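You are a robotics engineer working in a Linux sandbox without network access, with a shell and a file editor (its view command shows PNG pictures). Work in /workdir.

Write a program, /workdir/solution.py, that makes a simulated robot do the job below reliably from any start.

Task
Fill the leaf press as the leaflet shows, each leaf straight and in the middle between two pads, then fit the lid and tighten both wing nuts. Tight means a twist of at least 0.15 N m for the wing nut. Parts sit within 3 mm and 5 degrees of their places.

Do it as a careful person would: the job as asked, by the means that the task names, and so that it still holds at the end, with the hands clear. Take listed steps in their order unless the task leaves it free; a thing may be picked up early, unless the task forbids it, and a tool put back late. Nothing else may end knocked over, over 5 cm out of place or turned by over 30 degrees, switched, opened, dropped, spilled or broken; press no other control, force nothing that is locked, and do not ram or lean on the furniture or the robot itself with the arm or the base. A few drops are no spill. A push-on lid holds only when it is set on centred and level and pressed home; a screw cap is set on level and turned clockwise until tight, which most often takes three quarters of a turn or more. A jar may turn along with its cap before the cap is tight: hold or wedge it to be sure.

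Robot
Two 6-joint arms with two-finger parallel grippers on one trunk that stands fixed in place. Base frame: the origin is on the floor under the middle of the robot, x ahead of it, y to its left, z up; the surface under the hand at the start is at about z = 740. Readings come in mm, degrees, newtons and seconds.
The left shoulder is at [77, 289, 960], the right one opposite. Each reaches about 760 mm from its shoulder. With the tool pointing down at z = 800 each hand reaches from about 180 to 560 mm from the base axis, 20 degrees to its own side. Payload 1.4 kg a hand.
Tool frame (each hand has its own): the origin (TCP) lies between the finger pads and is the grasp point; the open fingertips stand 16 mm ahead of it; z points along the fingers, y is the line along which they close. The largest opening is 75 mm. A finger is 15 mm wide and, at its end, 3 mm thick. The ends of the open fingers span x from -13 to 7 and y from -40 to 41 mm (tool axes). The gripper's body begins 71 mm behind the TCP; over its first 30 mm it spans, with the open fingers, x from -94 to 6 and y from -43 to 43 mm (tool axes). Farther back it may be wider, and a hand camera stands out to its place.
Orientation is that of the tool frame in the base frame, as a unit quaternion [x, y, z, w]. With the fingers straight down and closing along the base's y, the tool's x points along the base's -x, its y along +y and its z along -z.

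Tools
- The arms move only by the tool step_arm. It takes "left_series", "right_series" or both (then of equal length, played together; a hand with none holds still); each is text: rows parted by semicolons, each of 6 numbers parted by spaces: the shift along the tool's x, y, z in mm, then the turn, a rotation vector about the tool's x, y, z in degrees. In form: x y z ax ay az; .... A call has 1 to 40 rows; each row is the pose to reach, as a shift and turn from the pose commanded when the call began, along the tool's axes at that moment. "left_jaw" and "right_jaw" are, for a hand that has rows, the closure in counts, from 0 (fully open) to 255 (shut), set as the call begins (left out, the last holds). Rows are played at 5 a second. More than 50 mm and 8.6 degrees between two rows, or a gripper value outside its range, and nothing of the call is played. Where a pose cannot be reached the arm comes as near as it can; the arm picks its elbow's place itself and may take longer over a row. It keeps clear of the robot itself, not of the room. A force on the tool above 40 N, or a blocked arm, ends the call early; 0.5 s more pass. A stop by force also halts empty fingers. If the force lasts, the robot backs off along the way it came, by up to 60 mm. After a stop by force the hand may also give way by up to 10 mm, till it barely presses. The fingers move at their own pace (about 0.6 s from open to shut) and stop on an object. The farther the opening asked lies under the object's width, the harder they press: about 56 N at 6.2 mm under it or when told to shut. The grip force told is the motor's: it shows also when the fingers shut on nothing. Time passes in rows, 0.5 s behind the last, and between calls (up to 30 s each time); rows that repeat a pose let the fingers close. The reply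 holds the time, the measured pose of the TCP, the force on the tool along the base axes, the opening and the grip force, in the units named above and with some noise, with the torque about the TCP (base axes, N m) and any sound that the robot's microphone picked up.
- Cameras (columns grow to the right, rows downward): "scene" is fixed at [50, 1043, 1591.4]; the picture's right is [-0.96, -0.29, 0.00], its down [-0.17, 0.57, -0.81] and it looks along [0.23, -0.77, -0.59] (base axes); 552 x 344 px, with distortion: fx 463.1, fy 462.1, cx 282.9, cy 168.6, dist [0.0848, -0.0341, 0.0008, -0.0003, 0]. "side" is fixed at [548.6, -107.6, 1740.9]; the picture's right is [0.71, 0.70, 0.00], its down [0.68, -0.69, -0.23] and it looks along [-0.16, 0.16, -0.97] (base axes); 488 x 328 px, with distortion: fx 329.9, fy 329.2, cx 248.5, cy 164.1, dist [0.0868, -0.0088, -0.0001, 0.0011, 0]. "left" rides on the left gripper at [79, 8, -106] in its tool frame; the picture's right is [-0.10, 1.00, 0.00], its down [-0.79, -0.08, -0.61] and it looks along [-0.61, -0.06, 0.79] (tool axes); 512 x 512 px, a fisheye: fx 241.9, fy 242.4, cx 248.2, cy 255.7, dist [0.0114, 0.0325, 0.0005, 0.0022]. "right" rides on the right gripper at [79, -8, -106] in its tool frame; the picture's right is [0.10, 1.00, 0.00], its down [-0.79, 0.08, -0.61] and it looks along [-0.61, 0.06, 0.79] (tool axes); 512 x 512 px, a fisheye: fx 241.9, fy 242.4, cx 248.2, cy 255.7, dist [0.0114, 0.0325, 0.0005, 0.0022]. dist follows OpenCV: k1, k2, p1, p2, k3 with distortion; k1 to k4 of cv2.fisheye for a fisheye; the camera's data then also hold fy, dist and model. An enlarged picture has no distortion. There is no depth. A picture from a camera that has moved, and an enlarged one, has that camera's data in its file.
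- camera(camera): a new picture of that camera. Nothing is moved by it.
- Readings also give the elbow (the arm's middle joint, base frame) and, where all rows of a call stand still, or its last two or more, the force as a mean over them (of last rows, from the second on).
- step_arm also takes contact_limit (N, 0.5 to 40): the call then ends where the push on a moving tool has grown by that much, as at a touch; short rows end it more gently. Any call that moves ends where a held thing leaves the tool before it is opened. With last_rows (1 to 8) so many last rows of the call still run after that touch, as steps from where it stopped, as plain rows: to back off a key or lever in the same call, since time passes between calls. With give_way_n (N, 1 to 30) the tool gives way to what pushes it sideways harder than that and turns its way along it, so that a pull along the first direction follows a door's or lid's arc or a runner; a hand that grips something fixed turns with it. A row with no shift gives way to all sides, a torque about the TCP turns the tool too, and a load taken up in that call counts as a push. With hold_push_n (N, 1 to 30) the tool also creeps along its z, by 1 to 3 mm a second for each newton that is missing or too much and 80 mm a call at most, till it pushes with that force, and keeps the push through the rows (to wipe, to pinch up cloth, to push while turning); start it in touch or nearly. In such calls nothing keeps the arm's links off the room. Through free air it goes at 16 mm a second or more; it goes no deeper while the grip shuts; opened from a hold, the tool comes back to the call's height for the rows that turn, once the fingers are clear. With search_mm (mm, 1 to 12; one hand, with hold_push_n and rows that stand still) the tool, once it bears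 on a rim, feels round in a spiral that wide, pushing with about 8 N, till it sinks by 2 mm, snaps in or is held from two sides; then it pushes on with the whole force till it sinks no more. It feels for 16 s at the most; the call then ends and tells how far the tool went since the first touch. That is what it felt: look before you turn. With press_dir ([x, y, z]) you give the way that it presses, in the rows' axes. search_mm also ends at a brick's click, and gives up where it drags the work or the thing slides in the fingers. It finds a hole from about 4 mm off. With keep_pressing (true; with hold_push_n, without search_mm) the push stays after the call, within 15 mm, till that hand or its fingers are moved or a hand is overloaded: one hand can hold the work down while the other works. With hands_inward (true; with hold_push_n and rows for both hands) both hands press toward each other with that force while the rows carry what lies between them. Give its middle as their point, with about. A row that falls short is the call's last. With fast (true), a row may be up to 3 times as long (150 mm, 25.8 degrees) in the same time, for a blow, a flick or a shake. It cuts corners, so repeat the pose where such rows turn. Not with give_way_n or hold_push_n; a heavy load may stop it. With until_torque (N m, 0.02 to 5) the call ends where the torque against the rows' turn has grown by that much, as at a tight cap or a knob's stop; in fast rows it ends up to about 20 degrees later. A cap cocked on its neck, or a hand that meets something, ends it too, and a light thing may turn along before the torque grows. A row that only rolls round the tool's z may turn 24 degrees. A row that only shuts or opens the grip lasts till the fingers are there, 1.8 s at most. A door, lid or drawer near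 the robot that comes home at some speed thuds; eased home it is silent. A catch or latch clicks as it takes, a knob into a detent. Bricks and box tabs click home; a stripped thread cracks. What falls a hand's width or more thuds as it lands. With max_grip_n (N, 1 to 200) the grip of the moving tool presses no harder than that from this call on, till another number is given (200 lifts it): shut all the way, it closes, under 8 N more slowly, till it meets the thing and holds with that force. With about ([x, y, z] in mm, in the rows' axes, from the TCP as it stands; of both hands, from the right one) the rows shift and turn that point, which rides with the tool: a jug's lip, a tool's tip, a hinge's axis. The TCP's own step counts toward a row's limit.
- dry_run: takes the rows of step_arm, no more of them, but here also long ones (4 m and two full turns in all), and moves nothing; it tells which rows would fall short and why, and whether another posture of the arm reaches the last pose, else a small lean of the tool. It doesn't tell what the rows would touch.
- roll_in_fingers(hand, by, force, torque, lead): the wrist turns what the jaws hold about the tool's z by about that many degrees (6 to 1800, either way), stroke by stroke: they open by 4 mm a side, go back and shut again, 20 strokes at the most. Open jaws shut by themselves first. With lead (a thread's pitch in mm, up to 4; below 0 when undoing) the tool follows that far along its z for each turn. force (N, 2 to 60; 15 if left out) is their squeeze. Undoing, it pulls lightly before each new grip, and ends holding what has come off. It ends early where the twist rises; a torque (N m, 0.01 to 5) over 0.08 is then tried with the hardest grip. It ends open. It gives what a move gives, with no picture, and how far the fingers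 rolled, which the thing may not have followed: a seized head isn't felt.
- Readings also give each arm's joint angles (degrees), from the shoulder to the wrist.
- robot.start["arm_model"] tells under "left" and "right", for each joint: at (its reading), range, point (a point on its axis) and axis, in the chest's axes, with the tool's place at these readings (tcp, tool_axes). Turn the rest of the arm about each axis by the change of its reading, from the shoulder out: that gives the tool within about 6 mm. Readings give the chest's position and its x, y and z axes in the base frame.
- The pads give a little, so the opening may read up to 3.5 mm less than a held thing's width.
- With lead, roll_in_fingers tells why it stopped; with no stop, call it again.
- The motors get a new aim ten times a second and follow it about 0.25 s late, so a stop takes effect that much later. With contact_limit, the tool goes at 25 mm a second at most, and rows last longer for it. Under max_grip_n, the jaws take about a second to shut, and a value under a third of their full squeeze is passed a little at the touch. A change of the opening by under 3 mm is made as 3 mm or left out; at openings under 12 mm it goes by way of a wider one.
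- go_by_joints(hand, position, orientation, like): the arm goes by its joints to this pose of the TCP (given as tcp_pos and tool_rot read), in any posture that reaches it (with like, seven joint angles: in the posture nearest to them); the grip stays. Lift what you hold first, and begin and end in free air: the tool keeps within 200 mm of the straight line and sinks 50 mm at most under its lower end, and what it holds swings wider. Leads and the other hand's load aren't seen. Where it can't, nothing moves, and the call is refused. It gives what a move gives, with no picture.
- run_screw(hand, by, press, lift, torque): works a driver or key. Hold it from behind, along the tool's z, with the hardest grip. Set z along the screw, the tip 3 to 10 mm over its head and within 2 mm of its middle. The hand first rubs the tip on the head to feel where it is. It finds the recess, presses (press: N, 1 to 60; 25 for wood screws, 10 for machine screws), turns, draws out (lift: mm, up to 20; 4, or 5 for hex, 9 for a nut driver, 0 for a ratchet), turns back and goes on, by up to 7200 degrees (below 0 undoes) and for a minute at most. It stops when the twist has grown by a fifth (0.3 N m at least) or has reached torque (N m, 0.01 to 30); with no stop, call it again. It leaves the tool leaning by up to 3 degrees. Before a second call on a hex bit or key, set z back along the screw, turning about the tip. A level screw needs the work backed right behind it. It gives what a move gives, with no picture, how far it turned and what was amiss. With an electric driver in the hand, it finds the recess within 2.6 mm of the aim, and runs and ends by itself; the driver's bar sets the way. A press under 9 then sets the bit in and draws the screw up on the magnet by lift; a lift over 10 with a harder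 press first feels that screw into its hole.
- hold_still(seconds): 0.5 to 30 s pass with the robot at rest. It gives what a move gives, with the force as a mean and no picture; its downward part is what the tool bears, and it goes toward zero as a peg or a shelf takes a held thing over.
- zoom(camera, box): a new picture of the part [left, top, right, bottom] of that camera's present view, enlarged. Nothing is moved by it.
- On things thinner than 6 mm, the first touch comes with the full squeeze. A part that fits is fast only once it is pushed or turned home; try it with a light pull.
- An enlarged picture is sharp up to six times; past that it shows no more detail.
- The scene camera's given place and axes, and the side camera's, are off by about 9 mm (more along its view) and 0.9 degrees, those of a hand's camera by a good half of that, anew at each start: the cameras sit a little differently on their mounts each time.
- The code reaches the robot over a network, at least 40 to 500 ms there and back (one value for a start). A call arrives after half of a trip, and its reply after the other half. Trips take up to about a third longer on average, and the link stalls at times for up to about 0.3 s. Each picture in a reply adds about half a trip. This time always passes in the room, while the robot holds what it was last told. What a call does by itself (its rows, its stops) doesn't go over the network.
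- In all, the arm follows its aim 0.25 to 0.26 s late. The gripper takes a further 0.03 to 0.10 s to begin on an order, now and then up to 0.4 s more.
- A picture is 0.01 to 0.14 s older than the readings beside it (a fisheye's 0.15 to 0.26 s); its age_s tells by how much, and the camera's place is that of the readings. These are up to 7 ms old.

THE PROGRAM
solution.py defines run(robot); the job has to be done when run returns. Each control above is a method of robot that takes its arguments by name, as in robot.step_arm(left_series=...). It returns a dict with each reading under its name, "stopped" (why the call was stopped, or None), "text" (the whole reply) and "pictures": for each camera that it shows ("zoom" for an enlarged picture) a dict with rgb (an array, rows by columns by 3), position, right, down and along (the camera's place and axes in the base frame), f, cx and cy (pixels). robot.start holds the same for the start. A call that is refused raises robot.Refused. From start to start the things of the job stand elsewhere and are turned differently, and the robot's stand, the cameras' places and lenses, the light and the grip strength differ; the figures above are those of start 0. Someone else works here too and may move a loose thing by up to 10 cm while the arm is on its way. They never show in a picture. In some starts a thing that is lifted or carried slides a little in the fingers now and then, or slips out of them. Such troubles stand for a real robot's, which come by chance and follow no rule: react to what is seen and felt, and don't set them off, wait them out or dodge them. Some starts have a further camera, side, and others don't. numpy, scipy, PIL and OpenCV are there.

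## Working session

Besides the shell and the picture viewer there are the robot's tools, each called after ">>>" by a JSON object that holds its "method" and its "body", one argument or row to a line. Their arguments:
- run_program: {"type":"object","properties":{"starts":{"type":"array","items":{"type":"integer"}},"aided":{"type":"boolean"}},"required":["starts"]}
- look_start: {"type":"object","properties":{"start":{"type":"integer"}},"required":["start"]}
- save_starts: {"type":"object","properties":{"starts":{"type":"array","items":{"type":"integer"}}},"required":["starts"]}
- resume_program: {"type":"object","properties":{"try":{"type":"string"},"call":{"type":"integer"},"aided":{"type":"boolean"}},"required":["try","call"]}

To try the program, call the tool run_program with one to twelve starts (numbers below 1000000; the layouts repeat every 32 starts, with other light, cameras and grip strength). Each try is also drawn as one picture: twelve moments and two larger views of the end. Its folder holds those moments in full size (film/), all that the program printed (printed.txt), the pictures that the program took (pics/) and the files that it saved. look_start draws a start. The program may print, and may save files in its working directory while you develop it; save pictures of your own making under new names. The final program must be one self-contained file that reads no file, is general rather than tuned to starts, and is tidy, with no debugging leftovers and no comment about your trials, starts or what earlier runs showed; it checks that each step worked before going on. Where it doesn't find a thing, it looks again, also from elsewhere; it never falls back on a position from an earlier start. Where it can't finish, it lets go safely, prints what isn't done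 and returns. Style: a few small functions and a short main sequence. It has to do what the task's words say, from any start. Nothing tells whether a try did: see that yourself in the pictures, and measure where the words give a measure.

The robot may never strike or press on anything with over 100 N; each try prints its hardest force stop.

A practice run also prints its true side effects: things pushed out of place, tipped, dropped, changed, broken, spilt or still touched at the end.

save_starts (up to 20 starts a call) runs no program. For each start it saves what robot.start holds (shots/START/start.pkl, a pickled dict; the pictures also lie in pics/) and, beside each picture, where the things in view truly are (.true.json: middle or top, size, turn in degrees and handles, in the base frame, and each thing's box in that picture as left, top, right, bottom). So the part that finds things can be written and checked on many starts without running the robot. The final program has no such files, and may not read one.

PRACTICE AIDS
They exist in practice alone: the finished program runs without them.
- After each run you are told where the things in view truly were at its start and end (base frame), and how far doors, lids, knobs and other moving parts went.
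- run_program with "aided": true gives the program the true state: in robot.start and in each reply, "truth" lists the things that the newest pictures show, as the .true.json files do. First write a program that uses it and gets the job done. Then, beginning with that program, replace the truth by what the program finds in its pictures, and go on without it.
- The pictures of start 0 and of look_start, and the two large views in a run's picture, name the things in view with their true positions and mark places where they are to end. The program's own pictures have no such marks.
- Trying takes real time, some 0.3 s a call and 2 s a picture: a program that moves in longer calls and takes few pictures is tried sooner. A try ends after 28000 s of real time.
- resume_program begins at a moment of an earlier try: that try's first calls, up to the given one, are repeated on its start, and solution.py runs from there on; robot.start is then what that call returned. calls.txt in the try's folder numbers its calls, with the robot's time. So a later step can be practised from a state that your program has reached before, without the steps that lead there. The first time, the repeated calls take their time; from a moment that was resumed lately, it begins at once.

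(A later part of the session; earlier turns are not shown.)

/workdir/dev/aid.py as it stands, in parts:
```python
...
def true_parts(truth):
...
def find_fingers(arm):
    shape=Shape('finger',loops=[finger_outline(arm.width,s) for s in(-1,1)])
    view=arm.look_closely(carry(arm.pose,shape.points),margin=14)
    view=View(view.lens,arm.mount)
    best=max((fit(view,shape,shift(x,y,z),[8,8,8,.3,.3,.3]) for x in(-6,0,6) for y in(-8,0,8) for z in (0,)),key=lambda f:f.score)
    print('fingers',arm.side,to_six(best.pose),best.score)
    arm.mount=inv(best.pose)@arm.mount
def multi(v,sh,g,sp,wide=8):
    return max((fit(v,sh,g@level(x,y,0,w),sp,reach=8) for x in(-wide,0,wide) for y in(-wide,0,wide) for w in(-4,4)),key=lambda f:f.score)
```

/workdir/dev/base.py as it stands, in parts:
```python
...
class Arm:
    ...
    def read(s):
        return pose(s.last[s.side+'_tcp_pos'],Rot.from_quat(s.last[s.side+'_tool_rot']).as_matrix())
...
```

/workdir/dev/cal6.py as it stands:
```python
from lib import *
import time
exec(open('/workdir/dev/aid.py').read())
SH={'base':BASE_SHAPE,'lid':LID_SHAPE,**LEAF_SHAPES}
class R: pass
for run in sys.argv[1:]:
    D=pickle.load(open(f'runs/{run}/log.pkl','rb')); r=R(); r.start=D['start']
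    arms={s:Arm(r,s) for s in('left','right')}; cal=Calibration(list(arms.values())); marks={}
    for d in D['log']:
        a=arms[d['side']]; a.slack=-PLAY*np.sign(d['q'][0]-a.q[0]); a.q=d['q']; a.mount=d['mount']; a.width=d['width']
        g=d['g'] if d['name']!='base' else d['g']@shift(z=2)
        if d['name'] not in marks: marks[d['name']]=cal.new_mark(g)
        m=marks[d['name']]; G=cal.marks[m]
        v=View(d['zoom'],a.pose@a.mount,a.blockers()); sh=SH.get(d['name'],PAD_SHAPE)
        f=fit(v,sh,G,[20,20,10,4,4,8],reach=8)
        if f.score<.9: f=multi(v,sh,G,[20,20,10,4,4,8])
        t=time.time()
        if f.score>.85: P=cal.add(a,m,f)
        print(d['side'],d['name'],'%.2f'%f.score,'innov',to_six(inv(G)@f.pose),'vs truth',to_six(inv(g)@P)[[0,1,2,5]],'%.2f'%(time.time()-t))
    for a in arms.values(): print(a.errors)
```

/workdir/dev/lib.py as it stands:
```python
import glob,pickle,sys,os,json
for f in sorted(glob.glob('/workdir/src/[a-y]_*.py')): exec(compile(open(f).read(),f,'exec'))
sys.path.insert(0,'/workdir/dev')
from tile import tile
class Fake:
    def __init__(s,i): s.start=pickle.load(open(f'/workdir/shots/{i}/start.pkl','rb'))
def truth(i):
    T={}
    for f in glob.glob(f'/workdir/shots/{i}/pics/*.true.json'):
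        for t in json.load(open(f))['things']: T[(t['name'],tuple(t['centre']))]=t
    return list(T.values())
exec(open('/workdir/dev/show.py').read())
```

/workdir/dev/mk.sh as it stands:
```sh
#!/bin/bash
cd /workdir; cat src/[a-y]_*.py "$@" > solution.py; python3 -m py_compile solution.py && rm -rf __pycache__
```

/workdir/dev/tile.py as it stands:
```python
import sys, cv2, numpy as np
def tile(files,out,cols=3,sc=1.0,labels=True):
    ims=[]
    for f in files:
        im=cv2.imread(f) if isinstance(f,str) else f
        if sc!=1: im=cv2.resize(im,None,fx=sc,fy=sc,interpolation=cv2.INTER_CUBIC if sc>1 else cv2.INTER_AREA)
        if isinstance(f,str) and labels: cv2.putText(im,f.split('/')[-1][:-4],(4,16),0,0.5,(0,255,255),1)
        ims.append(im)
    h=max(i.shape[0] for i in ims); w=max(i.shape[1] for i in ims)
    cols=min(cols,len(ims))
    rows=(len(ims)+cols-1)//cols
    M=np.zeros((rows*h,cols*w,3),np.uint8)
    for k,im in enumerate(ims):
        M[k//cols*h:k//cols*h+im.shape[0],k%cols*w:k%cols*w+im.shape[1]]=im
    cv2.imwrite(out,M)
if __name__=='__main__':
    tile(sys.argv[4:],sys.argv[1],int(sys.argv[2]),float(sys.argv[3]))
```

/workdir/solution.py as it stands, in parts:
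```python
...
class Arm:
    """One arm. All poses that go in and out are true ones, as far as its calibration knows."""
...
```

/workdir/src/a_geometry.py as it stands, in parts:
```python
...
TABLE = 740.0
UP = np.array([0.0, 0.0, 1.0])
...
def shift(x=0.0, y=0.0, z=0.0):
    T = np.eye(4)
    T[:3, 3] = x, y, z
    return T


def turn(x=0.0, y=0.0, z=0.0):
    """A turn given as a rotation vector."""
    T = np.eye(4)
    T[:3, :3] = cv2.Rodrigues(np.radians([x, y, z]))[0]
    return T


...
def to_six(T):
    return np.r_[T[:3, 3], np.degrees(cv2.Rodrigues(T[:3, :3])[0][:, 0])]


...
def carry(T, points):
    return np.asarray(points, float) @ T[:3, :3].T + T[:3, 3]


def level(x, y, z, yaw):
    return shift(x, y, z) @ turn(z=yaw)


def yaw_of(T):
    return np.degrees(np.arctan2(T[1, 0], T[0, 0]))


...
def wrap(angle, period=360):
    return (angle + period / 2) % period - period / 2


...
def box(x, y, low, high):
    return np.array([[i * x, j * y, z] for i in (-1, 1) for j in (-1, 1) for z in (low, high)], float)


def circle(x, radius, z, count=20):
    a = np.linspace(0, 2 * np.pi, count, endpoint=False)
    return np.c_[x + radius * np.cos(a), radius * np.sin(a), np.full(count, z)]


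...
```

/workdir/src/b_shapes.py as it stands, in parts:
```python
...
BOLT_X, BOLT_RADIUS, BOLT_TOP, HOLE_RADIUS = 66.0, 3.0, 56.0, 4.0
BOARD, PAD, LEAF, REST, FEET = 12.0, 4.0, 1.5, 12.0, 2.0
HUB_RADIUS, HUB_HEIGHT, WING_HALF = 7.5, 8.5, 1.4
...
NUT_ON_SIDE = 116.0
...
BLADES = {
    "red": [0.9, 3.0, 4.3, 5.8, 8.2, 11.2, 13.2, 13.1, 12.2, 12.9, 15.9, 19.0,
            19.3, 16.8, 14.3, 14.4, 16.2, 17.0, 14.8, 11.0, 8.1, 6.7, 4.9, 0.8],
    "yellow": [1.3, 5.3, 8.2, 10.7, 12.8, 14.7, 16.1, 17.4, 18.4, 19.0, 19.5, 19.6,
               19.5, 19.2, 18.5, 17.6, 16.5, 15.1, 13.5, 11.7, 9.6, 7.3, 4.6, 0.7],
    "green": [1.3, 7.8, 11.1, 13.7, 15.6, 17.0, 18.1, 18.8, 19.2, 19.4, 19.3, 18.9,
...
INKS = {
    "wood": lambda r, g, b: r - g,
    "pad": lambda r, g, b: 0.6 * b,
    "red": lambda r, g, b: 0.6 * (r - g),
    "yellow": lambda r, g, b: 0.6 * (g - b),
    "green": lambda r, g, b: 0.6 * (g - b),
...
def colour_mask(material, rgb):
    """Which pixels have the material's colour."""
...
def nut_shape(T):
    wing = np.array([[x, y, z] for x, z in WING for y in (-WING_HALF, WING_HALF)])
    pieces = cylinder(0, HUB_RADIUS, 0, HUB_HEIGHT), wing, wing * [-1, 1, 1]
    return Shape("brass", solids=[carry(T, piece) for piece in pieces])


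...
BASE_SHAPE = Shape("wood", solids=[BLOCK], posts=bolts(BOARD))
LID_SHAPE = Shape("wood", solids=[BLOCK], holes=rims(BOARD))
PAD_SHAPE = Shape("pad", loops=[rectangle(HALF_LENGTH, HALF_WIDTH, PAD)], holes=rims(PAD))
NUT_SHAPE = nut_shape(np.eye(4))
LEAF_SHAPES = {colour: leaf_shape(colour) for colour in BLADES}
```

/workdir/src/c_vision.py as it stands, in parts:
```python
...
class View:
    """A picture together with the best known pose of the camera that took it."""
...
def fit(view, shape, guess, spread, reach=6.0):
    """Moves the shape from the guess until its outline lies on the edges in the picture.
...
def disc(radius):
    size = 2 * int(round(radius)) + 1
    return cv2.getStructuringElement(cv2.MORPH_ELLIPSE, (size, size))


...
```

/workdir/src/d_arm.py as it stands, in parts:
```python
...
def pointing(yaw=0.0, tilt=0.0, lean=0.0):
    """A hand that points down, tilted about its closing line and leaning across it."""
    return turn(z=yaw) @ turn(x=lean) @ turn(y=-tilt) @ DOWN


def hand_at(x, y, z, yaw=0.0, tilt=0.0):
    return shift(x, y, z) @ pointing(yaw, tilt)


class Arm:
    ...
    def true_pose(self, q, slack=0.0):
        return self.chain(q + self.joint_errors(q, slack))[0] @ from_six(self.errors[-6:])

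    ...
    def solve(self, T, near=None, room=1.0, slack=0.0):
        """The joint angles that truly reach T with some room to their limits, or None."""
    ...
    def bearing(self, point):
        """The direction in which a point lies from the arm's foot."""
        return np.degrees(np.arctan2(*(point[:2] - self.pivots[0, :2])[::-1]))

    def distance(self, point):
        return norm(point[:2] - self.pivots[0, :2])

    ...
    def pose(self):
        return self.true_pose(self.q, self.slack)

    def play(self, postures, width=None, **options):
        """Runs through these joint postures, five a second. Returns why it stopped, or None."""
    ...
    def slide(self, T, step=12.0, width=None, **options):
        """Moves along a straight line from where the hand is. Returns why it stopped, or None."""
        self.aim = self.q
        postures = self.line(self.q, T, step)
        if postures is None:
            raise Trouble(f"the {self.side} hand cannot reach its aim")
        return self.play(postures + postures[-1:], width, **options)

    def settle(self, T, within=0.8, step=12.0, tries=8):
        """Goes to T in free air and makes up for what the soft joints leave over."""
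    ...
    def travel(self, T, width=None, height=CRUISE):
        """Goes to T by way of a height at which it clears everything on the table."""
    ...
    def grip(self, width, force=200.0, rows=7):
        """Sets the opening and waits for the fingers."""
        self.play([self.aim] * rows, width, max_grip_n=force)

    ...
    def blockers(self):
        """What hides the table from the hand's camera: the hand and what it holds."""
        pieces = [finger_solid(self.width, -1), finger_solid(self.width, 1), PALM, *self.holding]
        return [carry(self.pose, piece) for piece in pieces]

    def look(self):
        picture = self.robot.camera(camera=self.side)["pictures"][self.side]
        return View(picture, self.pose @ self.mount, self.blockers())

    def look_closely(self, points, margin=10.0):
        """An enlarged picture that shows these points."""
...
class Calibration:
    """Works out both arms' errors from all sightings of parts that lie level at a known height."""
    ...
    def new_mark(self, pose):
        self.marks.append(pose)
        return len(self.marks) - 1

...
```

View /workdir/view/a.png

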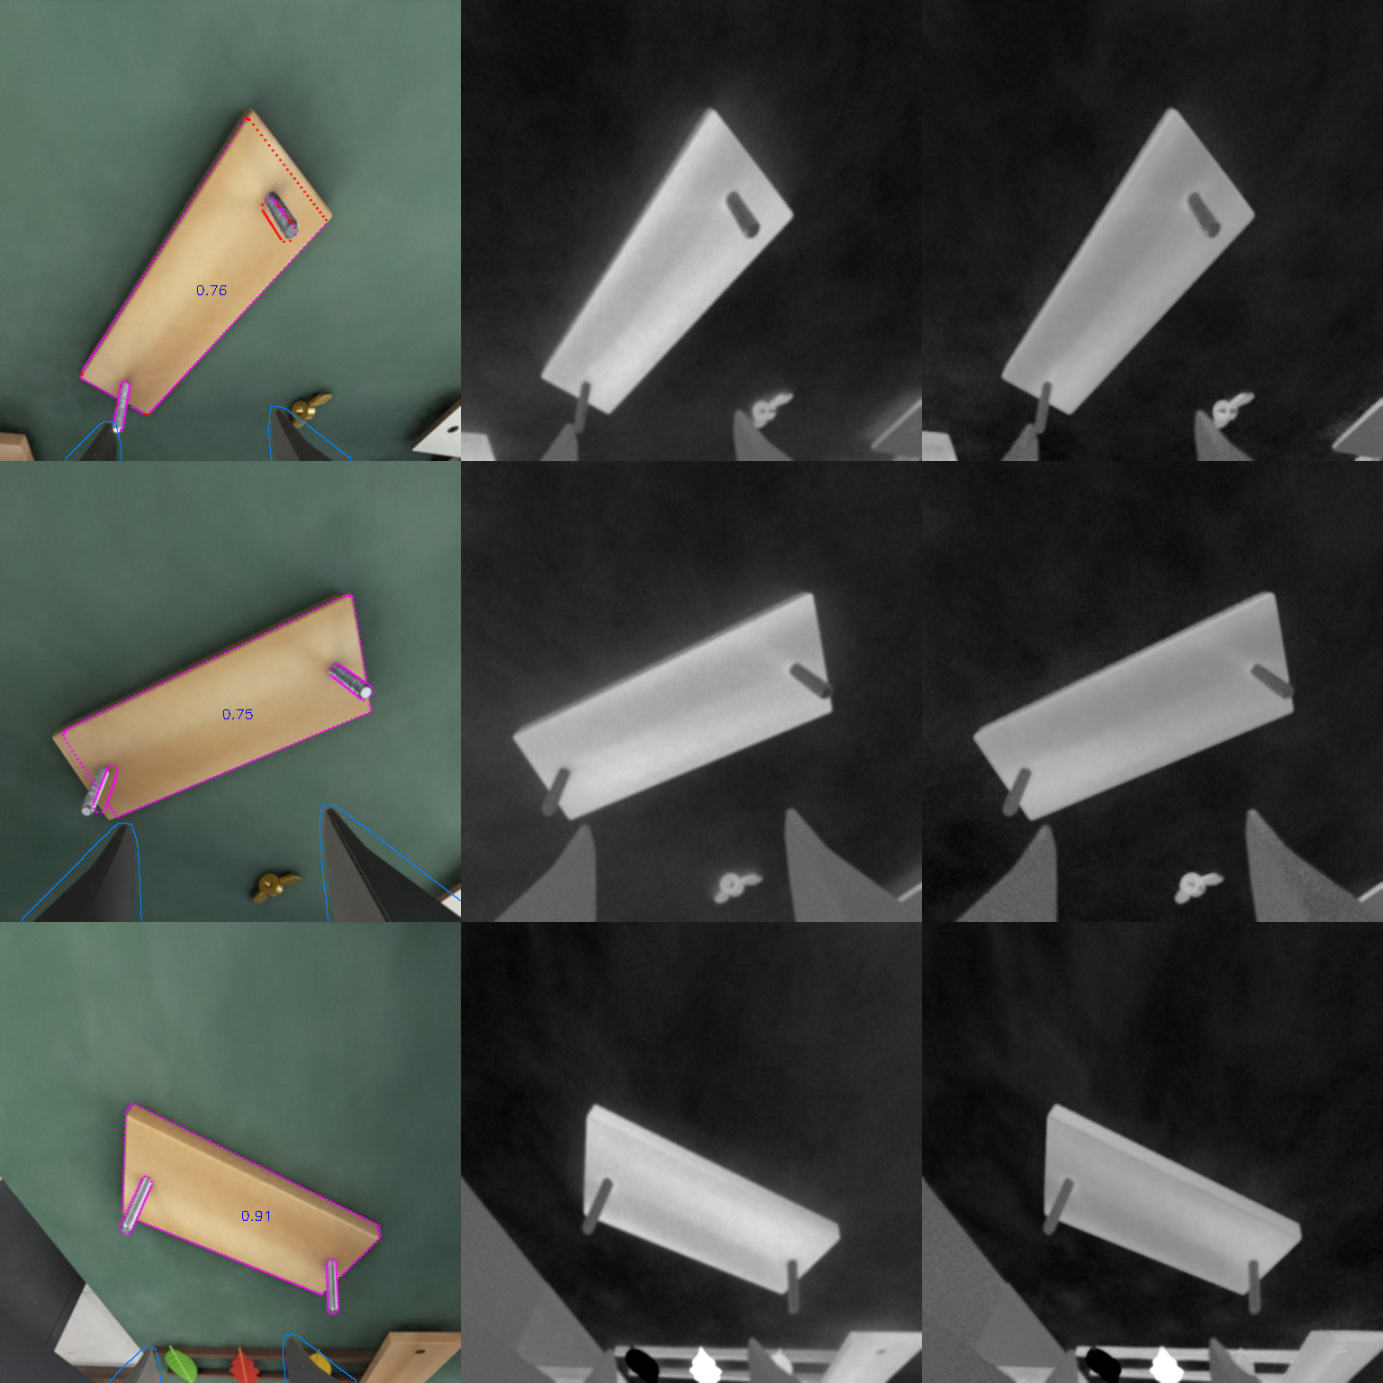

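```bash
cd /workdir && python3 - <<'E'
p='src/b_shapes.py'; s=open(p).read()
s=s.replace('"wood": lambda r, g, b: r - g,','"wood": lambda r, g, b: 200 * (r - g) / (np.maximum(r, g) + 15),')
open(p,'w').write(s)
E
python3 dev/cal6.py 008_start0 008_start1 | grep -E "base|lid" | cut -c1-75
cat > dev/aid2.py <<'E'
class Part:
    def __init__(s,name,shape,pose): s.name,s.shape,s.pose,s.mark=name,shape,pose,None
def sight(cal,arm,part,margin=14,spread=(20,20,10,4,4,8)):
    G=part.pose if part.mark is None else cal.marks[part.mark]
    v=arm.look_closely(carry(G,part.shape.points),margin)
    f=fit(v,part.shape,G,spread,reach=8)
    if f.score<.9: f=max(f,multi(v,part.shape,G,spread,12),key=lambda f:f.score)
    print('  sight',part.name,'%.2f'%f.score,to_six(inv(G)@f.pose))
    if f.score<.8: return None
    if part.mark is None: part.mark=cal.new_mark(level(*f.pose[:2,3],G[2,3],yaw_of(f.pose)))
    part.pose=cal.add(arm,part.mark,f); return part.pose
def calibrate(cal,arm,base):
    arm.travel(hand_at(330,arm.sign*120,900,-arm.sign*20)); find_fingers(arm)
    c=base.pose[:3,3]; b=arm.bearing(c); far=arm.distance(c)>470
    for k,(yaw,tilt,lean,back) in enumerate([(0,15,0,30),(-80,5,0,20),(80,5,0,20),(-40,20,12,40),(40,20,-12,40),(0,35,0,40)]):
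        for pull in range(0,200,20):
            H=shift(c[0],c[1],850)@turn(z=b)@shift(-pull)@pointing(yaw,tilt,lean)@shift(back*0)
            if arm.solve(H) is not None: break
        arm.travel(H); sight(cal,arm,base,margin=25 if k<2 else 14)
def show_truth(robot,names):
    t=robot.camera(camera='scene')['truth']
    for x in t:
        if any(n in x['name'] for n in names): print('   T',x['name'],x['centre'],x.get('yaw'),x.get('tilt'),{k:v for k,v in x.items() if k not in('name','centre','yaw','tilt','size','box')})
def best_hand(arm,poses):
    c=[(q,T) for T in poses for q in [arm.solve(T)] if q is not None]
    return min(c,key=lambda k:abs(k[0][5]))[1]
def in_hand(arm,shape,guess):
    arm.holding=[]
    v=arm.look_closely(carry(arm.pose@guess,shape.points),8); f=fit(v,shape,arm.pose@guess,[8,3,5,3,8,3],reach=6)
    H=inv(arm.pose)@f.pose; print('  in hand %.2f'%f.score,to_six(inv(guess)@H),arm.width); return H
def setup(robot):
    P=true_parts(robot.start['truth']); L,R=Arm(robot,'left'),Arm(robot,'right'); cal=Calibration([L,R])
    parts={'base':Part('base',BASE_SHAPE,P['base']@shift(z=2)),'lid':Part('lid',LID_SHAPE,P['lid'])}
    for i,p in enumerate(P['pad']): parts['pad%d'%i]=Part('pad',PAD_SHAPE,p)
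    for k in BLADES: parts[k]=Part(k,LEAF_SHAPES[k],P[k])
    return P,L,R,cal,parts
E
cat > dev/exp6.py <<'E'
def run(robot):
    P,L,R,cal,parts=setup(robot); base=parts['base']
    R.travel(hand_at(300,-400,930)); calibrate(cal,L,base)
    pad=parts['pad0']
    H=best_hand(L,[pad.pose@shift(z=70)@pointing(y) for y in(0,180)]); G=inv(pad.pose)@H; G[2,3]=16-5
    L.travel(H); sight(cal,L,pad)
    L.settle(pad.pose@shift(z=25)@G); print('settled',to_six(inv(pad.pose@shift(z=25)@G)@L.pose)); L.grip(68,rows=2)
    L.settle(pad.pose@G); print('settled',to_six(inv(pad.pose@G)@L.pose))
    g=inv(L.pose)@pad.pose
    L.grip(0,force=10,rows=10); print(L.reply['text'])
    L.slide(shift(z=70)@L.pose); g=in_hand(L,PAD_SHAPE,g); show_truth(robot,['pad'])
    L.holding=[carry(g,box(80,28,0,4))]
    B=base.pose; B=min((B,B@turn(z=180)),key=lambda B:abs(L.solve(B@shift(z=70)@inv(g))[5]) if L.solve(B@shift(z=70)@inv(g)) is not None else 999)
    flip=inv(base.pose)@B
    L.travel(B@shift(0,58,62)@inv(g)); sight(cal,L,base); B=base.pose@flip
    g=in_hand(L,PAD_SHAPE,g)
    for z in (66,59):
        L.settle(B@shift(z=z)@inv(g),within=.5); print('settled',to_six(inv(B@shift(z=z))@L.pose@g))
    L.look_closely(carry(L.pose@g,circle(66,4,4)),8);L.look_closely(carry(L.pose@g,circle(-66,4,4)),8)
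    for z in (55,52,49,46):
        L.slide(B@shift(z=z)@inv(g),step=2); print('down',to_six(inv(B@shift(z=z))@L.pose@g),L.force,L.moment); in_hand(L,PAD_SHAPE,g)
    show_truth(robot,['base','pad'])
    L.slide(B@shift(z=20)@inv(g),step=4); print('down',to_six(inv(B@shift(z=20))@L.pose@g),L.force,L.moment); in_hand(L,PAD_SHAPE,g)
    L.grip(70); L.slide(shift(z=80)@L.pose); L.look()
    show_truth(robot,['base','pad'])
    L.travel(hand_at(300,400,930))
    calibrate(cal,R,parts['lid'])
    for k,force in(('green',2),('red',5),('yellow',15)):
        leaf=parts[k]
        H=best_hand(R,[leaf.pose@shift(z=60)@pointing(y) for y in(0,180)]); G=inv(leaf.pose)@H; G[2,3]=16-3
        R.travel(H,width=58); sight(cal,R,leaf)
        R.settle(leaf.pose@shift(z=20)@G);R.settle(leaf.pose@G); print('settled',to_six(inv(leaf.pose@G)@R.pose))
        g=inv(R.pose)@leaf.pose
        R.grip(0,force=force,rows=14); print(R.width,R.reply['right_finger_force'],R.reply['text'][:0])
        R.slide(shift(z=30)@R.pose); g=in_hand(R,leaf.shape,g); show_truth(robot,[k])
        R.settle(leaf.pose@shift(z=1)@inv(g)); R.grip(58); R.slide(shift(z=50)@R.pose); leaf.mark=None; sight(cal,R,leaf)
E
dev/mk.sh dev/aid.py dev/aid2.py dev/exp6.py
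```

```text
Traceback (most recent call last):
  File "/workdir/dev/cal6.py", line 19, in <module>
    print(d['side'],d['name'],'%.2f'%f.score,'innov',to_six(inv(G)@f.pose),'vs truth',to_six(inv(g)@P)[[0,1,2,5]],'%.2f'%(time.time()-t))
                                                                                                    ^
NameError: name 'P' is not defined. Did you mean: 'UP'?
```

>>> {"method": "run_program", "body": {
  "starts": [0],
  "aided": true
}}

```text
start 0: the program ran to its end; ended at 225 s after 147 calls; force stops 0; side effects: none; picture: runs/009_start0/film.png
truly, at the start (base frame, mm): press base middle [344.0, 53.0, 769.0], turned -7.0 degrees; blotting pad middle [379.0, 247.0, 754.0], turned -76.0 degrees; red oak leaf middle [353.0, -104.0, 753.0], turned -108.0 degrees; blotting pad middle [461.0, 268.0, 754.0], turned -76.0 degrees; yellow beech leaf middle [433.0, -130.0, 753.0], turned -108.0 degrees; blotting pad middle [544.0, 289.0, 754.0], turned -76.0 degrees; green salal leaf middle [272.0, -77.0, 753.0], turned -108.0 degrees; blotting pad middle [626.0, 310.0, 754.0], turned -76.0 degrees; press lid middle [514.0, -156.0, 758.0], turned -108.0 degrees; wing nut middle [418.0, 127.0, 750.0], turned -93.0 degrees; wing nut middle [477.0, 35.0, 746.0], turned -25.0 degrees; leaf rest middle [393.0, -117.0, 746.0], turned -108.0 degrees; pad rest middle [502.0, 279.0, 746.0], turned -76.0 degrees; leaf press leaflet middle [741.0, -59.0, 873.0], turned -99.0 degrees
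truly, at the end (base frame, mm): press base middle [344.0, 54.0, 769.0], turned -7.0 degrees; blotting pad middle [344.0, 55.0, 756.0], turned -7.0 degrees; red oak leaf middle [352.0, -103.0, 753.0], turned -108.0 degrees; blotting pad middle [461.0, 268.0, 754.0], turned -76.0 degrees; yellow beech leaf middle [433.0, -132.0, 753.0], turned -108.0 degrees; blotting pad middle [544.0, 289.0, 754.0], turned -76.0 degrees; green salal leaf middle [273.0, -78.0, 753.0], turned -108.0 degrees; blotting pad middle [626.0, 310.0, 754.0], turned -76.0 degrees; press lid middle [514.0, -156.0, 758.0], turned -108.0 degrees; wing nut middle [418.0, 127.0, 750.0], turned -93.0 degrees; wing nut middle [477.0, 35.0, 746.0], turned -25.0 degrees; leaf rest middle [393.0, -117.0, 746.0], turned -108.0 degrees; oak tray middle [375.0, 590.0, 751.0], turned -90.0 degrees; pad rest middle [502.0, 279.0, 746.0], turned -76.0 degrees; leaf press leaflet middle [741.0, -59.0, 873.0], turned -99.0 degrees; twin vase middle [557.0, 600.0, 789.0], turned -90.0 degrees
06  0.06] [ 1.1 -0.2  0.3] [ 0.02 -0.02  0.02]
  in hand 0.95 [0.   0.01 0.06 0.   0.02 0.01] 55.6
   T press base [344.0, 53.0, 769.0] -7.0 0 {'foot_top_z': [740.0, 798.0]}
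   T blotting pad [344.0, 54.0, 789.0] -7.0 0 {'foot_top_z': [786.0, 791.0]}
   T blotting pad [461.0, 268.0, 754.0] -76.0 0 {'foot_top_z': [752.0, 757.0]}
   T blotting pad [544.0, 289.0, 754.0] -76.0 0 {'foot_top_z': [752.0, 757.0]}
   T blotting pad [626.0, 310.0, 754.0] -76.0 0 {'foot_top_z': [752.0, 757.0]}
   T pad rest [502.0, 279.0, 746.0] -76.0 0 {'foot_top_z': [740.0, 752.0]}
down [ 0.12  0.47  0.84  0.04  0.13 -0.09] [ 0.3 -0.4  0.6] [ 0.02 -0.01  0.02]
  in hand 0.94 [-0.01  0.01  0.07  0.02  0.02  0.02] 55.6
   T press base [344.0, 54.0, 769.0] -7.0 0 {'foot_top_z': [740.0, 798.0]}
   T blotting pad [344.0, 55.0, 756.0] -7.0 0 {'foot_top_z': [754.0, 759.0]}
   T blotting pad [461.0, 268.0, 754.0] -76.0 0 {'foot_top_z': [752.0, 757.0]}
   T blotting pad [544.0, 289.0, 754.0] -76.0 0 {'foot_top_z': [752.0, 757.0]}
   T blotting pad [626.0, 310.0, 754.0] -76.0 0 {'foot_top_z': [752.0, 757.0]}
   T pad rest [502.0, 279.0, 746.0] -76.0 0 {'foot_top_z': [740.0, 752.0]}
fingers right [ 2.33 -1.44 -6.47 -0.2  -0.09 -0.04] 0.9761904761904762
  sight lid 0.77 [ 2.41 -4.44 -1.55  0.42 -0.21 -3.73]
  sight lid 0.81 [ 3.51  0.47  0.75  1.79 -1.56 -4.29]
  sight lid 0.77 [ 7.08 -3.29 -1.4  -4.75 -1.55  0.38]
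  sight lid 0.82 [-2.23 -2.25 -5.27 -2.98  1.53  1.33]
  sight lid 0.76 [ 2.02 -0.71  1.08 -1.02 -1.1  -0.18]
  sight lid 0.83 [ 0.05 -0.51 -0.77 -0.12  0.22  0.07]
  sight green 0.99 [ 3.61  8.63  4.4   0.05 -0.57 -1.25]
settled [-0.42 -0.19 -0.3  -0.02 -0.06 -0.  ]
39.2 1.1 
  in hand 0.99 [-0.    0.16 -1.09  1.21 -0.03 -0.62] 39.2
   T green salal leaf [273.0, -79.0, 781.0] -109.0 2 {'foot_top_z': [779.0, 782.0]}
  sight green 0.99 [ 0.61  0.66  0.84  0.2  -1.14  0.03]
  sight red 0.97 [ 1.88  5.08 -0.84 -0.54 -0.46 -1.07]
settled [ 0.01  0.3   0.81  0.09  0.14 -0.  ]
38.1 6.1 
  in hand 0.98 [ 0.64 -0.21 -0.1  -0.85 -0.27 -0.19] 38.1
   T red oak leaf [352.0, -103.0, 781.0] -108.0 0 {'foot_top_z': [780.0, 782.0]}
  sight red 0.95 [ 0.06 -0.26  0.04 -0.47 -0.37 -0.07]
  sight yellow 0.98 [ 0.77  6.46 -2.86  0.19  1.06 -1.23]
settled [-0.19  0.    1.13 -0.17 -0.2  -0.15]
38.1 15.0 
  in hand 0.99 [-1.1  -0.06 -0.09  0.32  0.9   0.28] 38.1
   T yellow beech leaf [433.0, -130.0, 780.0] -108.0 0 {'foot_top_z': [779.0, 781.0]}
  sight yellow 0.98 [ 1.77 -0.89 -0.36  0.03  0.37 -0.04]
```

```bash
cd /workdir; head -c 4500 runs/009_start0/printed.txt; python3 dev/tile.py view/a.png 6 0.55 $(ls runs/009_start0/pics/*zoom.png runs/009_start0/pics/*left.png | sort | tail -n +9 | head -36)
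```

```text
fingers left [-5.05  6.3   2.32  0.06 -0.05 -0.21] 0.9642857142857143
  sight base 0.83 [  0.44 -10.84   5.28  -1.74  -0.62   3.53]
  sight base 0.86 [-0.56  3.68  0.3  -1.02 -1.39  0.37]
  sight base 0.94 [ 0.15  1.08 -2.39  1.07 -0.49  0.44]
  sight base 0.82 [ 1.1  -0.65 -0.39 -0.25  0.3   0.06]
  sight base 0.89 [-0.57  0.46 -0.14  0.42  0.21  0.53]
  sight base 0.87 [-0.66  0.38 -0.4  -0.02  0.09  0.22]
  sight pad 0.96 [-7.54 -8.8  -0.94 -0.4   1.29 -0.1 ]
settled [ 0.4   0.18 -0.22 -0.1  -0.1   0.02]
settled [ 0.04 -0.25  1.17 -0.01  0.05 -0.12]
t: 49.8
left_tcp_pos: [375.4, 244.9, 762.2]
left_tool_rot: [0.589, 0.808, 0.007, 0.014]
left_ft_force: [0.4, -0.4, 0.4]
left_mean force: [0.31, -0.03, 0.6]
left_moment: [-0.06, -0.04, 0.01]
left_gripper_width: 55.6
left_finger_force: 11.7
left_joint angles: [16.5, 32.0, 0.0, 117.6, 28.6, 90.2, -55.7]
left_elbow: [212.9, 254.1, 1184.0]
right_tcp_pos: [297.8, -400.3, 928.0]
right_tool_rot: [0.002, 1.0, -0.002, -0.003]
right_ft_force: [-0.4, 0.1, 0.2]
right_mean force: [0.36, 0.0, 0.04]
right_moment: [-0.04, 0.02, -0.01]
right_gripper_width: 74.9
right_finger_force: 0.1
right_joint angles: [-19.4, 7.3, 0.0, 108.8, 64.2, 90.3, -19.3]
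right_elbow: [109.9, -318.1, 1221.9]
left joints allow a turn about the tool's z of: [60.0, -180.0]
chest position: [0.0, -0.0, 960.1]
chest axes: [[1.0, 0.0, 0.0], [0.0, 1.0, 0.0], [0.0, 0.0, 1.0]]
  in hand 1.00 [ 0.29 -0.38  1.41  0.19  0.4   0.45] 55.6
   T blotting pad [376.0, 247.0, 823.0] -76.0 0 {'foot_top_z': [820.0, 826.0]}
   T blotting pad [461.0, 268.0, 754.0] -76.0 0 {'foot_top_z': [752.0, 757.0]}
   T blotting pad [544.0, 289.0, 754.0] -76.0 0 {'foot_top_z': [752.0, 757.0]}
   T blotting pad [626.0, 310.0, 754.0] -76.0 0 {'foot_top_z': [752.0, 757.0]}
   T pad rest [502.0, 279.0, 746.0] -76.0 0 {'foot_top_z': [740.0, 752.0]}
  sight base 0.95 [-0.8   1.14 -0.6  -0.64 -0.16 -0.18]
  in hand 0.99 [ 0.04 -0.01 -3.57 -0.14 -0.82  0.04] 55.6
settled [0.22 0.19 0.08 0.14 0.01 0.13]
settled [-0.03 -0.38 -0.06  0.02 -0.13 -0.18]
down [-0.29 -0.72  2.86 -0.09 -0.15  0.06] [ 1.1 -1.7 -0.8] [0.03 0.02 0.02]
  in hand 0.99 [ 0.    0.01  0.06 -0.    0.01  0.02] 55.6
down [ 0.3  -1.12  2.3  -0.19 -0.4   0.06] [-0.1 -0.3  1.4] [-0.02 -0.01  0.  ]
  in hand 0.97 [0.02 0.01 0.04 0.04 0.03 0.02] 55.6
down [ 0.41  0.08  0.12 -0.01 -0.04  0.06] [-0.7 -0.1  0.2] [ 0.    0.   -0.01]
  in hand 0.97 [ 0.02  0.01  0.06 -0.01  0.03  0.01] 55.6
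down [ 0.12  0.01 -0.4  -0.13 -0.06  0.06] [ 1.1 -0.2  0.3] [ 0.02 -0.02  0.02]
  in hand 0.95 [0.   0.01 0.06 0.   0.02 0.01] 55.6
   T press base [344.0, 53.0, 769.0] -7.0 0 {'foot_top_z': [740.0, 798.0]}
   T blotting pad [344.0, 54.0, 789.0] -7.0 0 {'foot_top_z': [786.0, 791.0]}
   T blotting pad [461.0, 268.0, 754.0] -76.0 0 {'foot_top_z': [752.0, 757.0]}
   T blotting pad [544.0, 289.0, 754.0] -76.0 0 {'foot_top_z': [752.0, 757.0]}
   T blotting pad [626.0, 310.0, 754.0] -76.0 0 {'foot_top_z': [752.0, 757.0]}
   T pad rest [502.0, 279.0, 746.0] -76.0 0 {'foot_top_z': [740.0, 752.0]}
down [ 0.12  0.47  0.84  0.04  0.13 -0.09] [ 0.3 -0.4  0.6] [ 0.02 -0.01  0.02]
  in hand 0.94 [-0.01  0.01  0.07  0.02  0.02  0.02] 55.6
   T press base [344.0, 54.0, 769.0] -7.0 0 {'foot_top_z': [740.0, 798.0]}
   T blotting pad [344.0, 55.0, 756.0] -7.0 0 {'foot_top_z': [754.0, 759.0]}
   T blotting pad [461.0, 268.0, 754.0] -76.0 0 {'foot_top_z': [752.0, 757.0]}
   T blotting pad [544.0, 289.0, 754.0] -76.0 0 {'foot_top_z': [752.0, 757.0]}
   T blotting pad [626.0, 310.0, 754.0] -76.0 0 {'foot_top_z': [752.0, 757.0]}
   T pad rest [502.0, 279.0, 746.0] -76.0 0 {'foot_top_z': [740.0, 752.0]}
fingers right [ 2.33 -1.44 -6.47 -0.2  -0.09 -0.04] 0.9761904761904762
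  sight lid 0.77 [ 2.41 -4.44 -1.55  0.42 -0.21 -3.73]
  sight lid 0.81 [ 3.51  0.47  0.75  1.79 -1.56 -4.29]
  sight lid 0.77 [ 7.08 -3.29 -1.4  -4.75 -1.55  0.38]
  sight lid 0.82 [-2.23 -2.25 -5.27 -2.98  1.53  1.33]
  sight lid 0.76 [ 2.02 -0.71  1.08 -1.02 -1.1  -0.18]
  sight lid 0.83 [ 0.05 -0.51 -0.77 -0.12  0.22  0.07]
  sight green 0.99 [ 3.61  8.63  4.4   0.05 -0.57 -1.25]
settled [-0.42 -0.19 -0.3  -0.02 -0.06 -0.  ]
39.2 1.1 
  in hand 0.99 [-0.    0.16 -1.09  1.21 -0.03 -0.62] 39.2
   T green salal leaf [273.0, -79.0, 781.0] -109.0 2 {'foot_top_z': [779.0, 782.0]}
  sight green 0.99 [ 0.61  0.66  0.84  0.2  -1.14  0.03]
  sight red 0.97 [ 1.88  5.08 -0.84 -0.54 -0.46 -1.07]
settled [ 0.01  0.3   0.81  0.09  0.14 -0.  ]
38.1 6.1 
  in hand 0.98 [ 0.64 -0.21 
```

View /workdir/view/a.png

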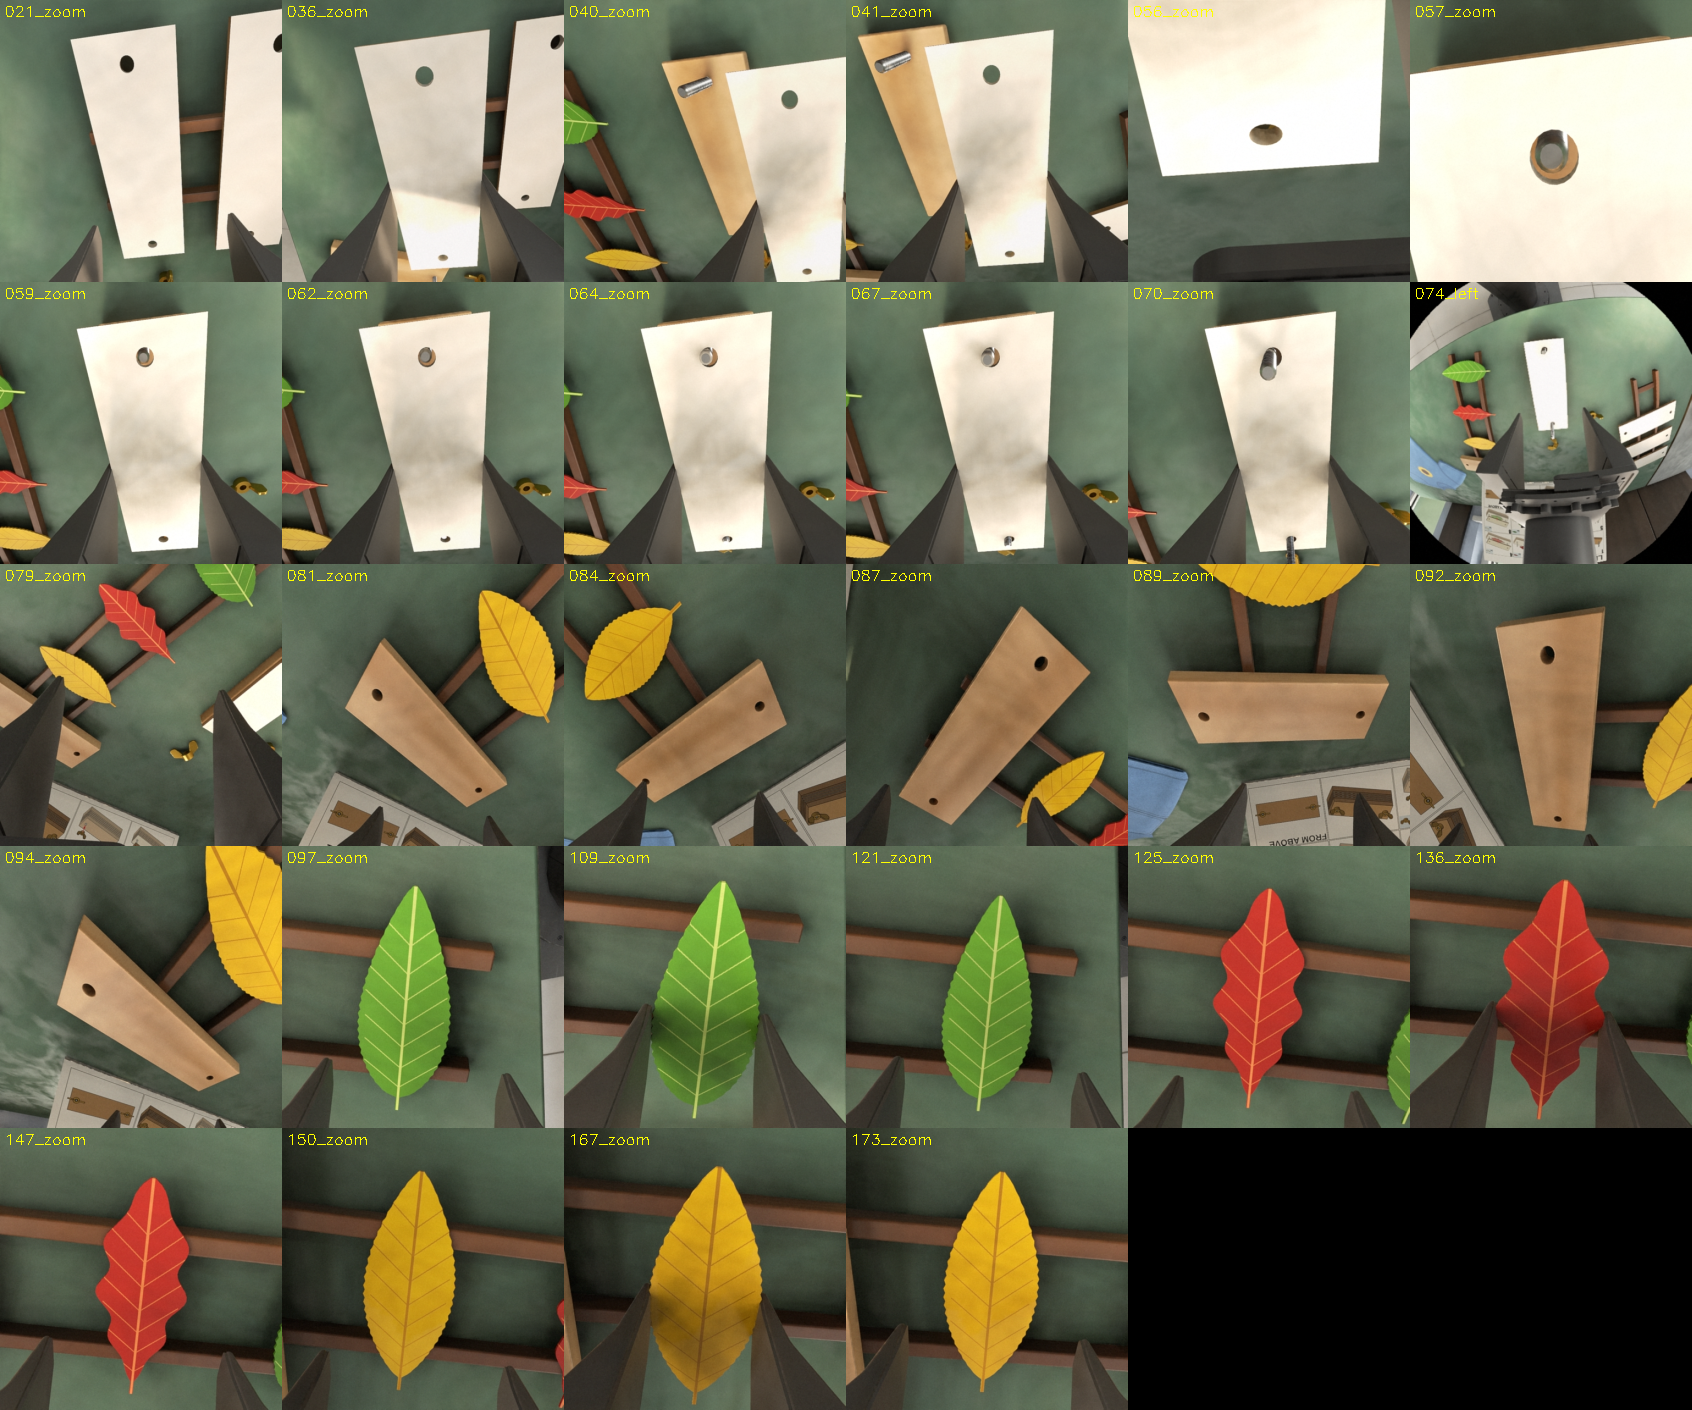

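```bash
cd /workdir
python3 - <<'E'
p='src/b_shapes.py'; s=open(p).read()
s=s.replace("BOARD, PAD, LEAF, REST, FEET = 12.0, 4.0, 1.5, 12.0, 2.0","BOARD, PAD, LEAF, REST, FEET = 12.0, 4.5, 1.5, 12.0, 2.0")
open(p,'w').write(s)
E
cat > dev/t_ink.py <<'E'
from lib import *
exec(open('/workdir/dev/aid.py').read())
SH={'base':BASE_SHAPE,'lid':LID_SHAPE,**LEAF_SHAPES}
class R: pass
DD=[pickle.load(open(f'runs/{run}/log.pkl','rb')) for run in('008_start0','008_start1')]
for name,fn in [('plain',lambda r,g,b:r-g),('sqrt',lambda r,g,b:(r-g)*np.sqrt(170/(np.maximum(r,g)+15))),('rb',lambda r,g,b:(r-g)+.25*(r-b)),('clip',lambda r,g,b:np.minimum(r-g,15)*1.5),('r',lambda r,g,b:r-.8*g),('tanh',lambda r,g,b:30*np.tanh((r-g)/25))]:
  INKS['wood']=fn; S=[];I=[]
  for D in DD:
    r=R(); r.start=D['start']
    arms={s:Arm(r,s) for s in('left','right')}; cal=Calibration(list(arms.values())); marks={}
    for d in D['log']:
        if d['name'] not in('base','lid'): continue
        a=arms[d['side']]; a.slack=-PLAY*np.sign(d['q'][0]-a.q[0]); a.q=d['q']; a.mount=d['mount']; a.width=d['width']
        g=d['g'] if d['name']!='base' else d['g']@shift(z=2)
        if d['name'] not in marks: marks[d['name']]=cal.new_mark(g)
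        m=marks[d['name']]; G=cal.marks[m]
        v=View(d['zoom'],a.pose@a.mount,a.blockers()); sh=SH.get(d['name'],PAD_SHAPE)
        f=fit(v,sh,G,[20,20,10,4,4,8],reach=8)
        if f.score<.9: f=multi(v,sh,G,[20,20,10,4,4,8])
        if f.score>.8: P=cal.add(a,m,f)
        S.append(f.score)
    for arm,q,sl,m,seen,w in cal.sightings: I.append(to_six(inv(cal.marks[m])@arm.true_pose(q,sl)@seen))
  print(name,np.mean(S),np.sort(S)[:6],np.sqrt(np.mean(np.square(I),0)))
E
python3 dev/t_ink.py
cat >> dev/aid2.py <<'E'
def sight_nut(arm,robot,which):
    t=[x for x in robot.camera(camera=arm.side)['truth'] if x['name']=='wing nut' and (x.get('tilt',0)>45)==which]
    print('  truth',[(x['centre'],x['yaw'],x.get('tilt')) for x in t])
    return t[0]
def nut_fit(arm,c,lying):
    v=arm.look_closely(np.array(c)+box(20,20,-8,8),22)
    m=colour_mask('brass',v.rgb).astype(np.uint8)&(1-v.blind); n,lab,st,ce=cv2.connectedComponentsWithStats(cv2.morphologyEx(m,cv2.MORPH_OPEN,disc(1)))
    k=1+np.argmax(st[1:,4]); u=ce[k]; ray=v.camera[:3,:3]@np.r_[(u-[v.lens['cx'],v.lens['cy']])/v.lens['f'],1]
    p=v.camera[:3,3]+ray*((TABLE+(6 if lying else 10)-v.camera[2,3])/ray[2])
    R0=turn(x=NUT_ON_SIDE) if lying else np.eye(4); pts=carry(R0,NUT_SHAPE.points); R0=shift(*-carry(R0,[0,0,10])[:2],-pts[:,2].min())@R0
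    sh=nut_shape(R0)
    f=max((fit(v,sh,level(p[0],p[1],TABLE,y),[6,6,1,.5,.5,20],reach=4) for y in range(0,360 if lying else 180,20)),key=lambda f:f.score)
    print('  nut %.2f'%f.score,f.pose[:3,3],yaw_of(f.pose)); return f.pose@R0
E
cat > dev/exp7.py <<'E'
def run(robot):
    P,L,R,cal,parts=setup(robot); base=parts['base']
    R.travel(hand_at(300,-400,930)); calibrate(cal,L,base)
    H=best_hand(L,[base.pose@shift(z=85)@pointing(y) for y in(0,180)]); G=inv(base.pose)@H; G[2,3]=16+1.5
    L.travel(H); sight(cal,L,base); L.settle(base.pose@shift(z=25)@G); L.settle(base.pose@G); L.grip(0,force=30,rows=9)
    goal=level(300,90,743,-50); L.slide(goal@G,step=6); L.grip(75); L.slide(shift(z=80)@L.pose); base.pose=goal@shift(z=-1); base.mark=None; sight(cal,L,base)
    show_truth(robot,['base','nut'])
    L.travel(hand_at(400,127,830,0)); t=sight_nut(L,robot,False); c=t['centre']
    L.travel(hand_at(c[0]+10,c[1],800,0)); t=sight_nut(L,robot,False); c=t['centre']
    N=nut_fit(L,c,False)
    H=best_hand(L,[N@shift(z=55)@pointing(y) for y in(0,180)]); G=inv(N)@H; G[2,3]=16+1.5
    L.travel(H,width=35); N2=nut_fit(L,N[:3,3]+[0,0,10],False); N=min((N2,N2@turn(z=180)),key=lambda T:abs(wrap(yaw_of(T)-yaw_of(N))))
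    L.settle(N@shift(z=22)@G); L.settle(N@G,within=.6); g=inv(L.pose)@N
    L.grip(0,force=40,rows=9); L.slide(shift(z=70)@L.pose); g=in_hand(L,NUT_SHAPE,g); show_truth(robot,['nut'])
    L.holding=[carry(g,box(20,8,0,20))]
    B=base.pose@shift(66,0,BOLT_TOP); yaw=L.bearing(B[:3,3])+85
    def nutpose(z,yaw): return shift(*B[:3,3])@shift(z=z)@pointing(yaw)@turn(x=180)@turn(z=wrap(yaw_of(g@turn(x=180)),180)*0)
    ref=inv(g)@inv(shift(*inv(g)[:3,3])) 
    def hand(z,yaw,back=0):
        Rh=pointing(yaw); n=Rh@g; fix=turn(*np.degrees(np.cross(n[:3,2],UP))); Rh=fix@Rh; n=Rh@g
        return shift(*(B[:3,3]+[0,0,z]-n[:3,3]))@Rh@shift(-back)
    L.travel(hand(14,yaw,25)); sight(cal,L,base); B=base.pose@shift(66,0,BOLT_TOP); g=in_hand(L,NUT_SHAPE,g)
    L.settle(hand(8,yaw),within=.6); L.settle(hand(2,yaw),within=.35,tries=12); print('settled',to_six(inv(hand(2,yaw))@L.pose))
    L.look_closely(carry(B,box(15,15,-15,20)),8)
    def state(tag):
        print(tag,'nut rel bolt',(L.pose@g)[:3,3]-B[:3,3],L.force,L.moment,L.width,[l for l in L.reply['text'].split('\n') if 'sound' in l or 'stopp' in l or 'heard' in l]); show_truth(robot,['nut','base'])
    for z in (0,-2,-4):
        L.slide(hand(z,yaw),step=1); state('down %d'%z)
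    L.look_closely(carry(B,box(15,15,-15,20)),8)
    for stroke in range(4):
        z=((L.pose@g)[2,3]-B[2,3])
        q=L.aim; ps=[]; dz=(L.true_pose(q,L.slack)@g)[2,3]-B[2,3] if stroke==0 else z
        for a in np.linspace(0,180,27)[1:]: q=L.solve(hand(dz-a/360,yaw-a),q,room=.3); ps.append(q)
        print(L.play(ps+ps[-1:])); state('turned')
        L.look_closely(carry(B,box(15,15,-15,20)),8)
        L.grip(50); state('open'); z=((L.pose@g)[2,3]-B[2,3])
        q=L.aim; ps=[]
        for a in np.linspace(180,0,27)[1:]: q=L.solve(hand(z+1,yaw-a),q,room=.3); ps.append(q)
        L.play(ps); L.look_closely(carry(B,box(15,15,-15,20)),8); L.settle(hand(z,yaw),within=.7); L.grip(0,force=40,rows=9); state('regrip')
    L.grip(50); L.slide(shift(z=60)@L.pose); L.look()
E
dev/mk.sh dev/aid.py dev/aid2.py dev/exp7.py
```

```text
plain 0.9424267414025567 [0.68 0.76 0.78 0.91 0.91 0.91] [0.29 0.29 0.6  0.28 0.2  0.1 ]
sqrt 0.9058925016424043 [0.78 0.79 0.8  0.8  0.83 0.85] [0.31 0.28 0.58 0.62 0.31 0.14]
rb 0.9441689137398991 [0.76 0.77 0.79 0.9  0.91 0.92] [0.29 0.29 0.59 0.27 0.19 0.1 ]
clip 0.8715701098637755 [0.72 0.72 0.75 0.78 0.78 0.79] [0.28 0.26 0.72 0.6  0.42 0.18]
r 0.9477951373617787 [0.75 0.77 0.79 0.9  0.93 0.93] [0.28 0.29 0.56 0.23 0.15 0.09]
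tanh 0.9143255127520885 [0.84 0.85 0.85 0.86 0.86 0.86] [0.3  0.3  0.68 0.62 0.31 0.14]
```

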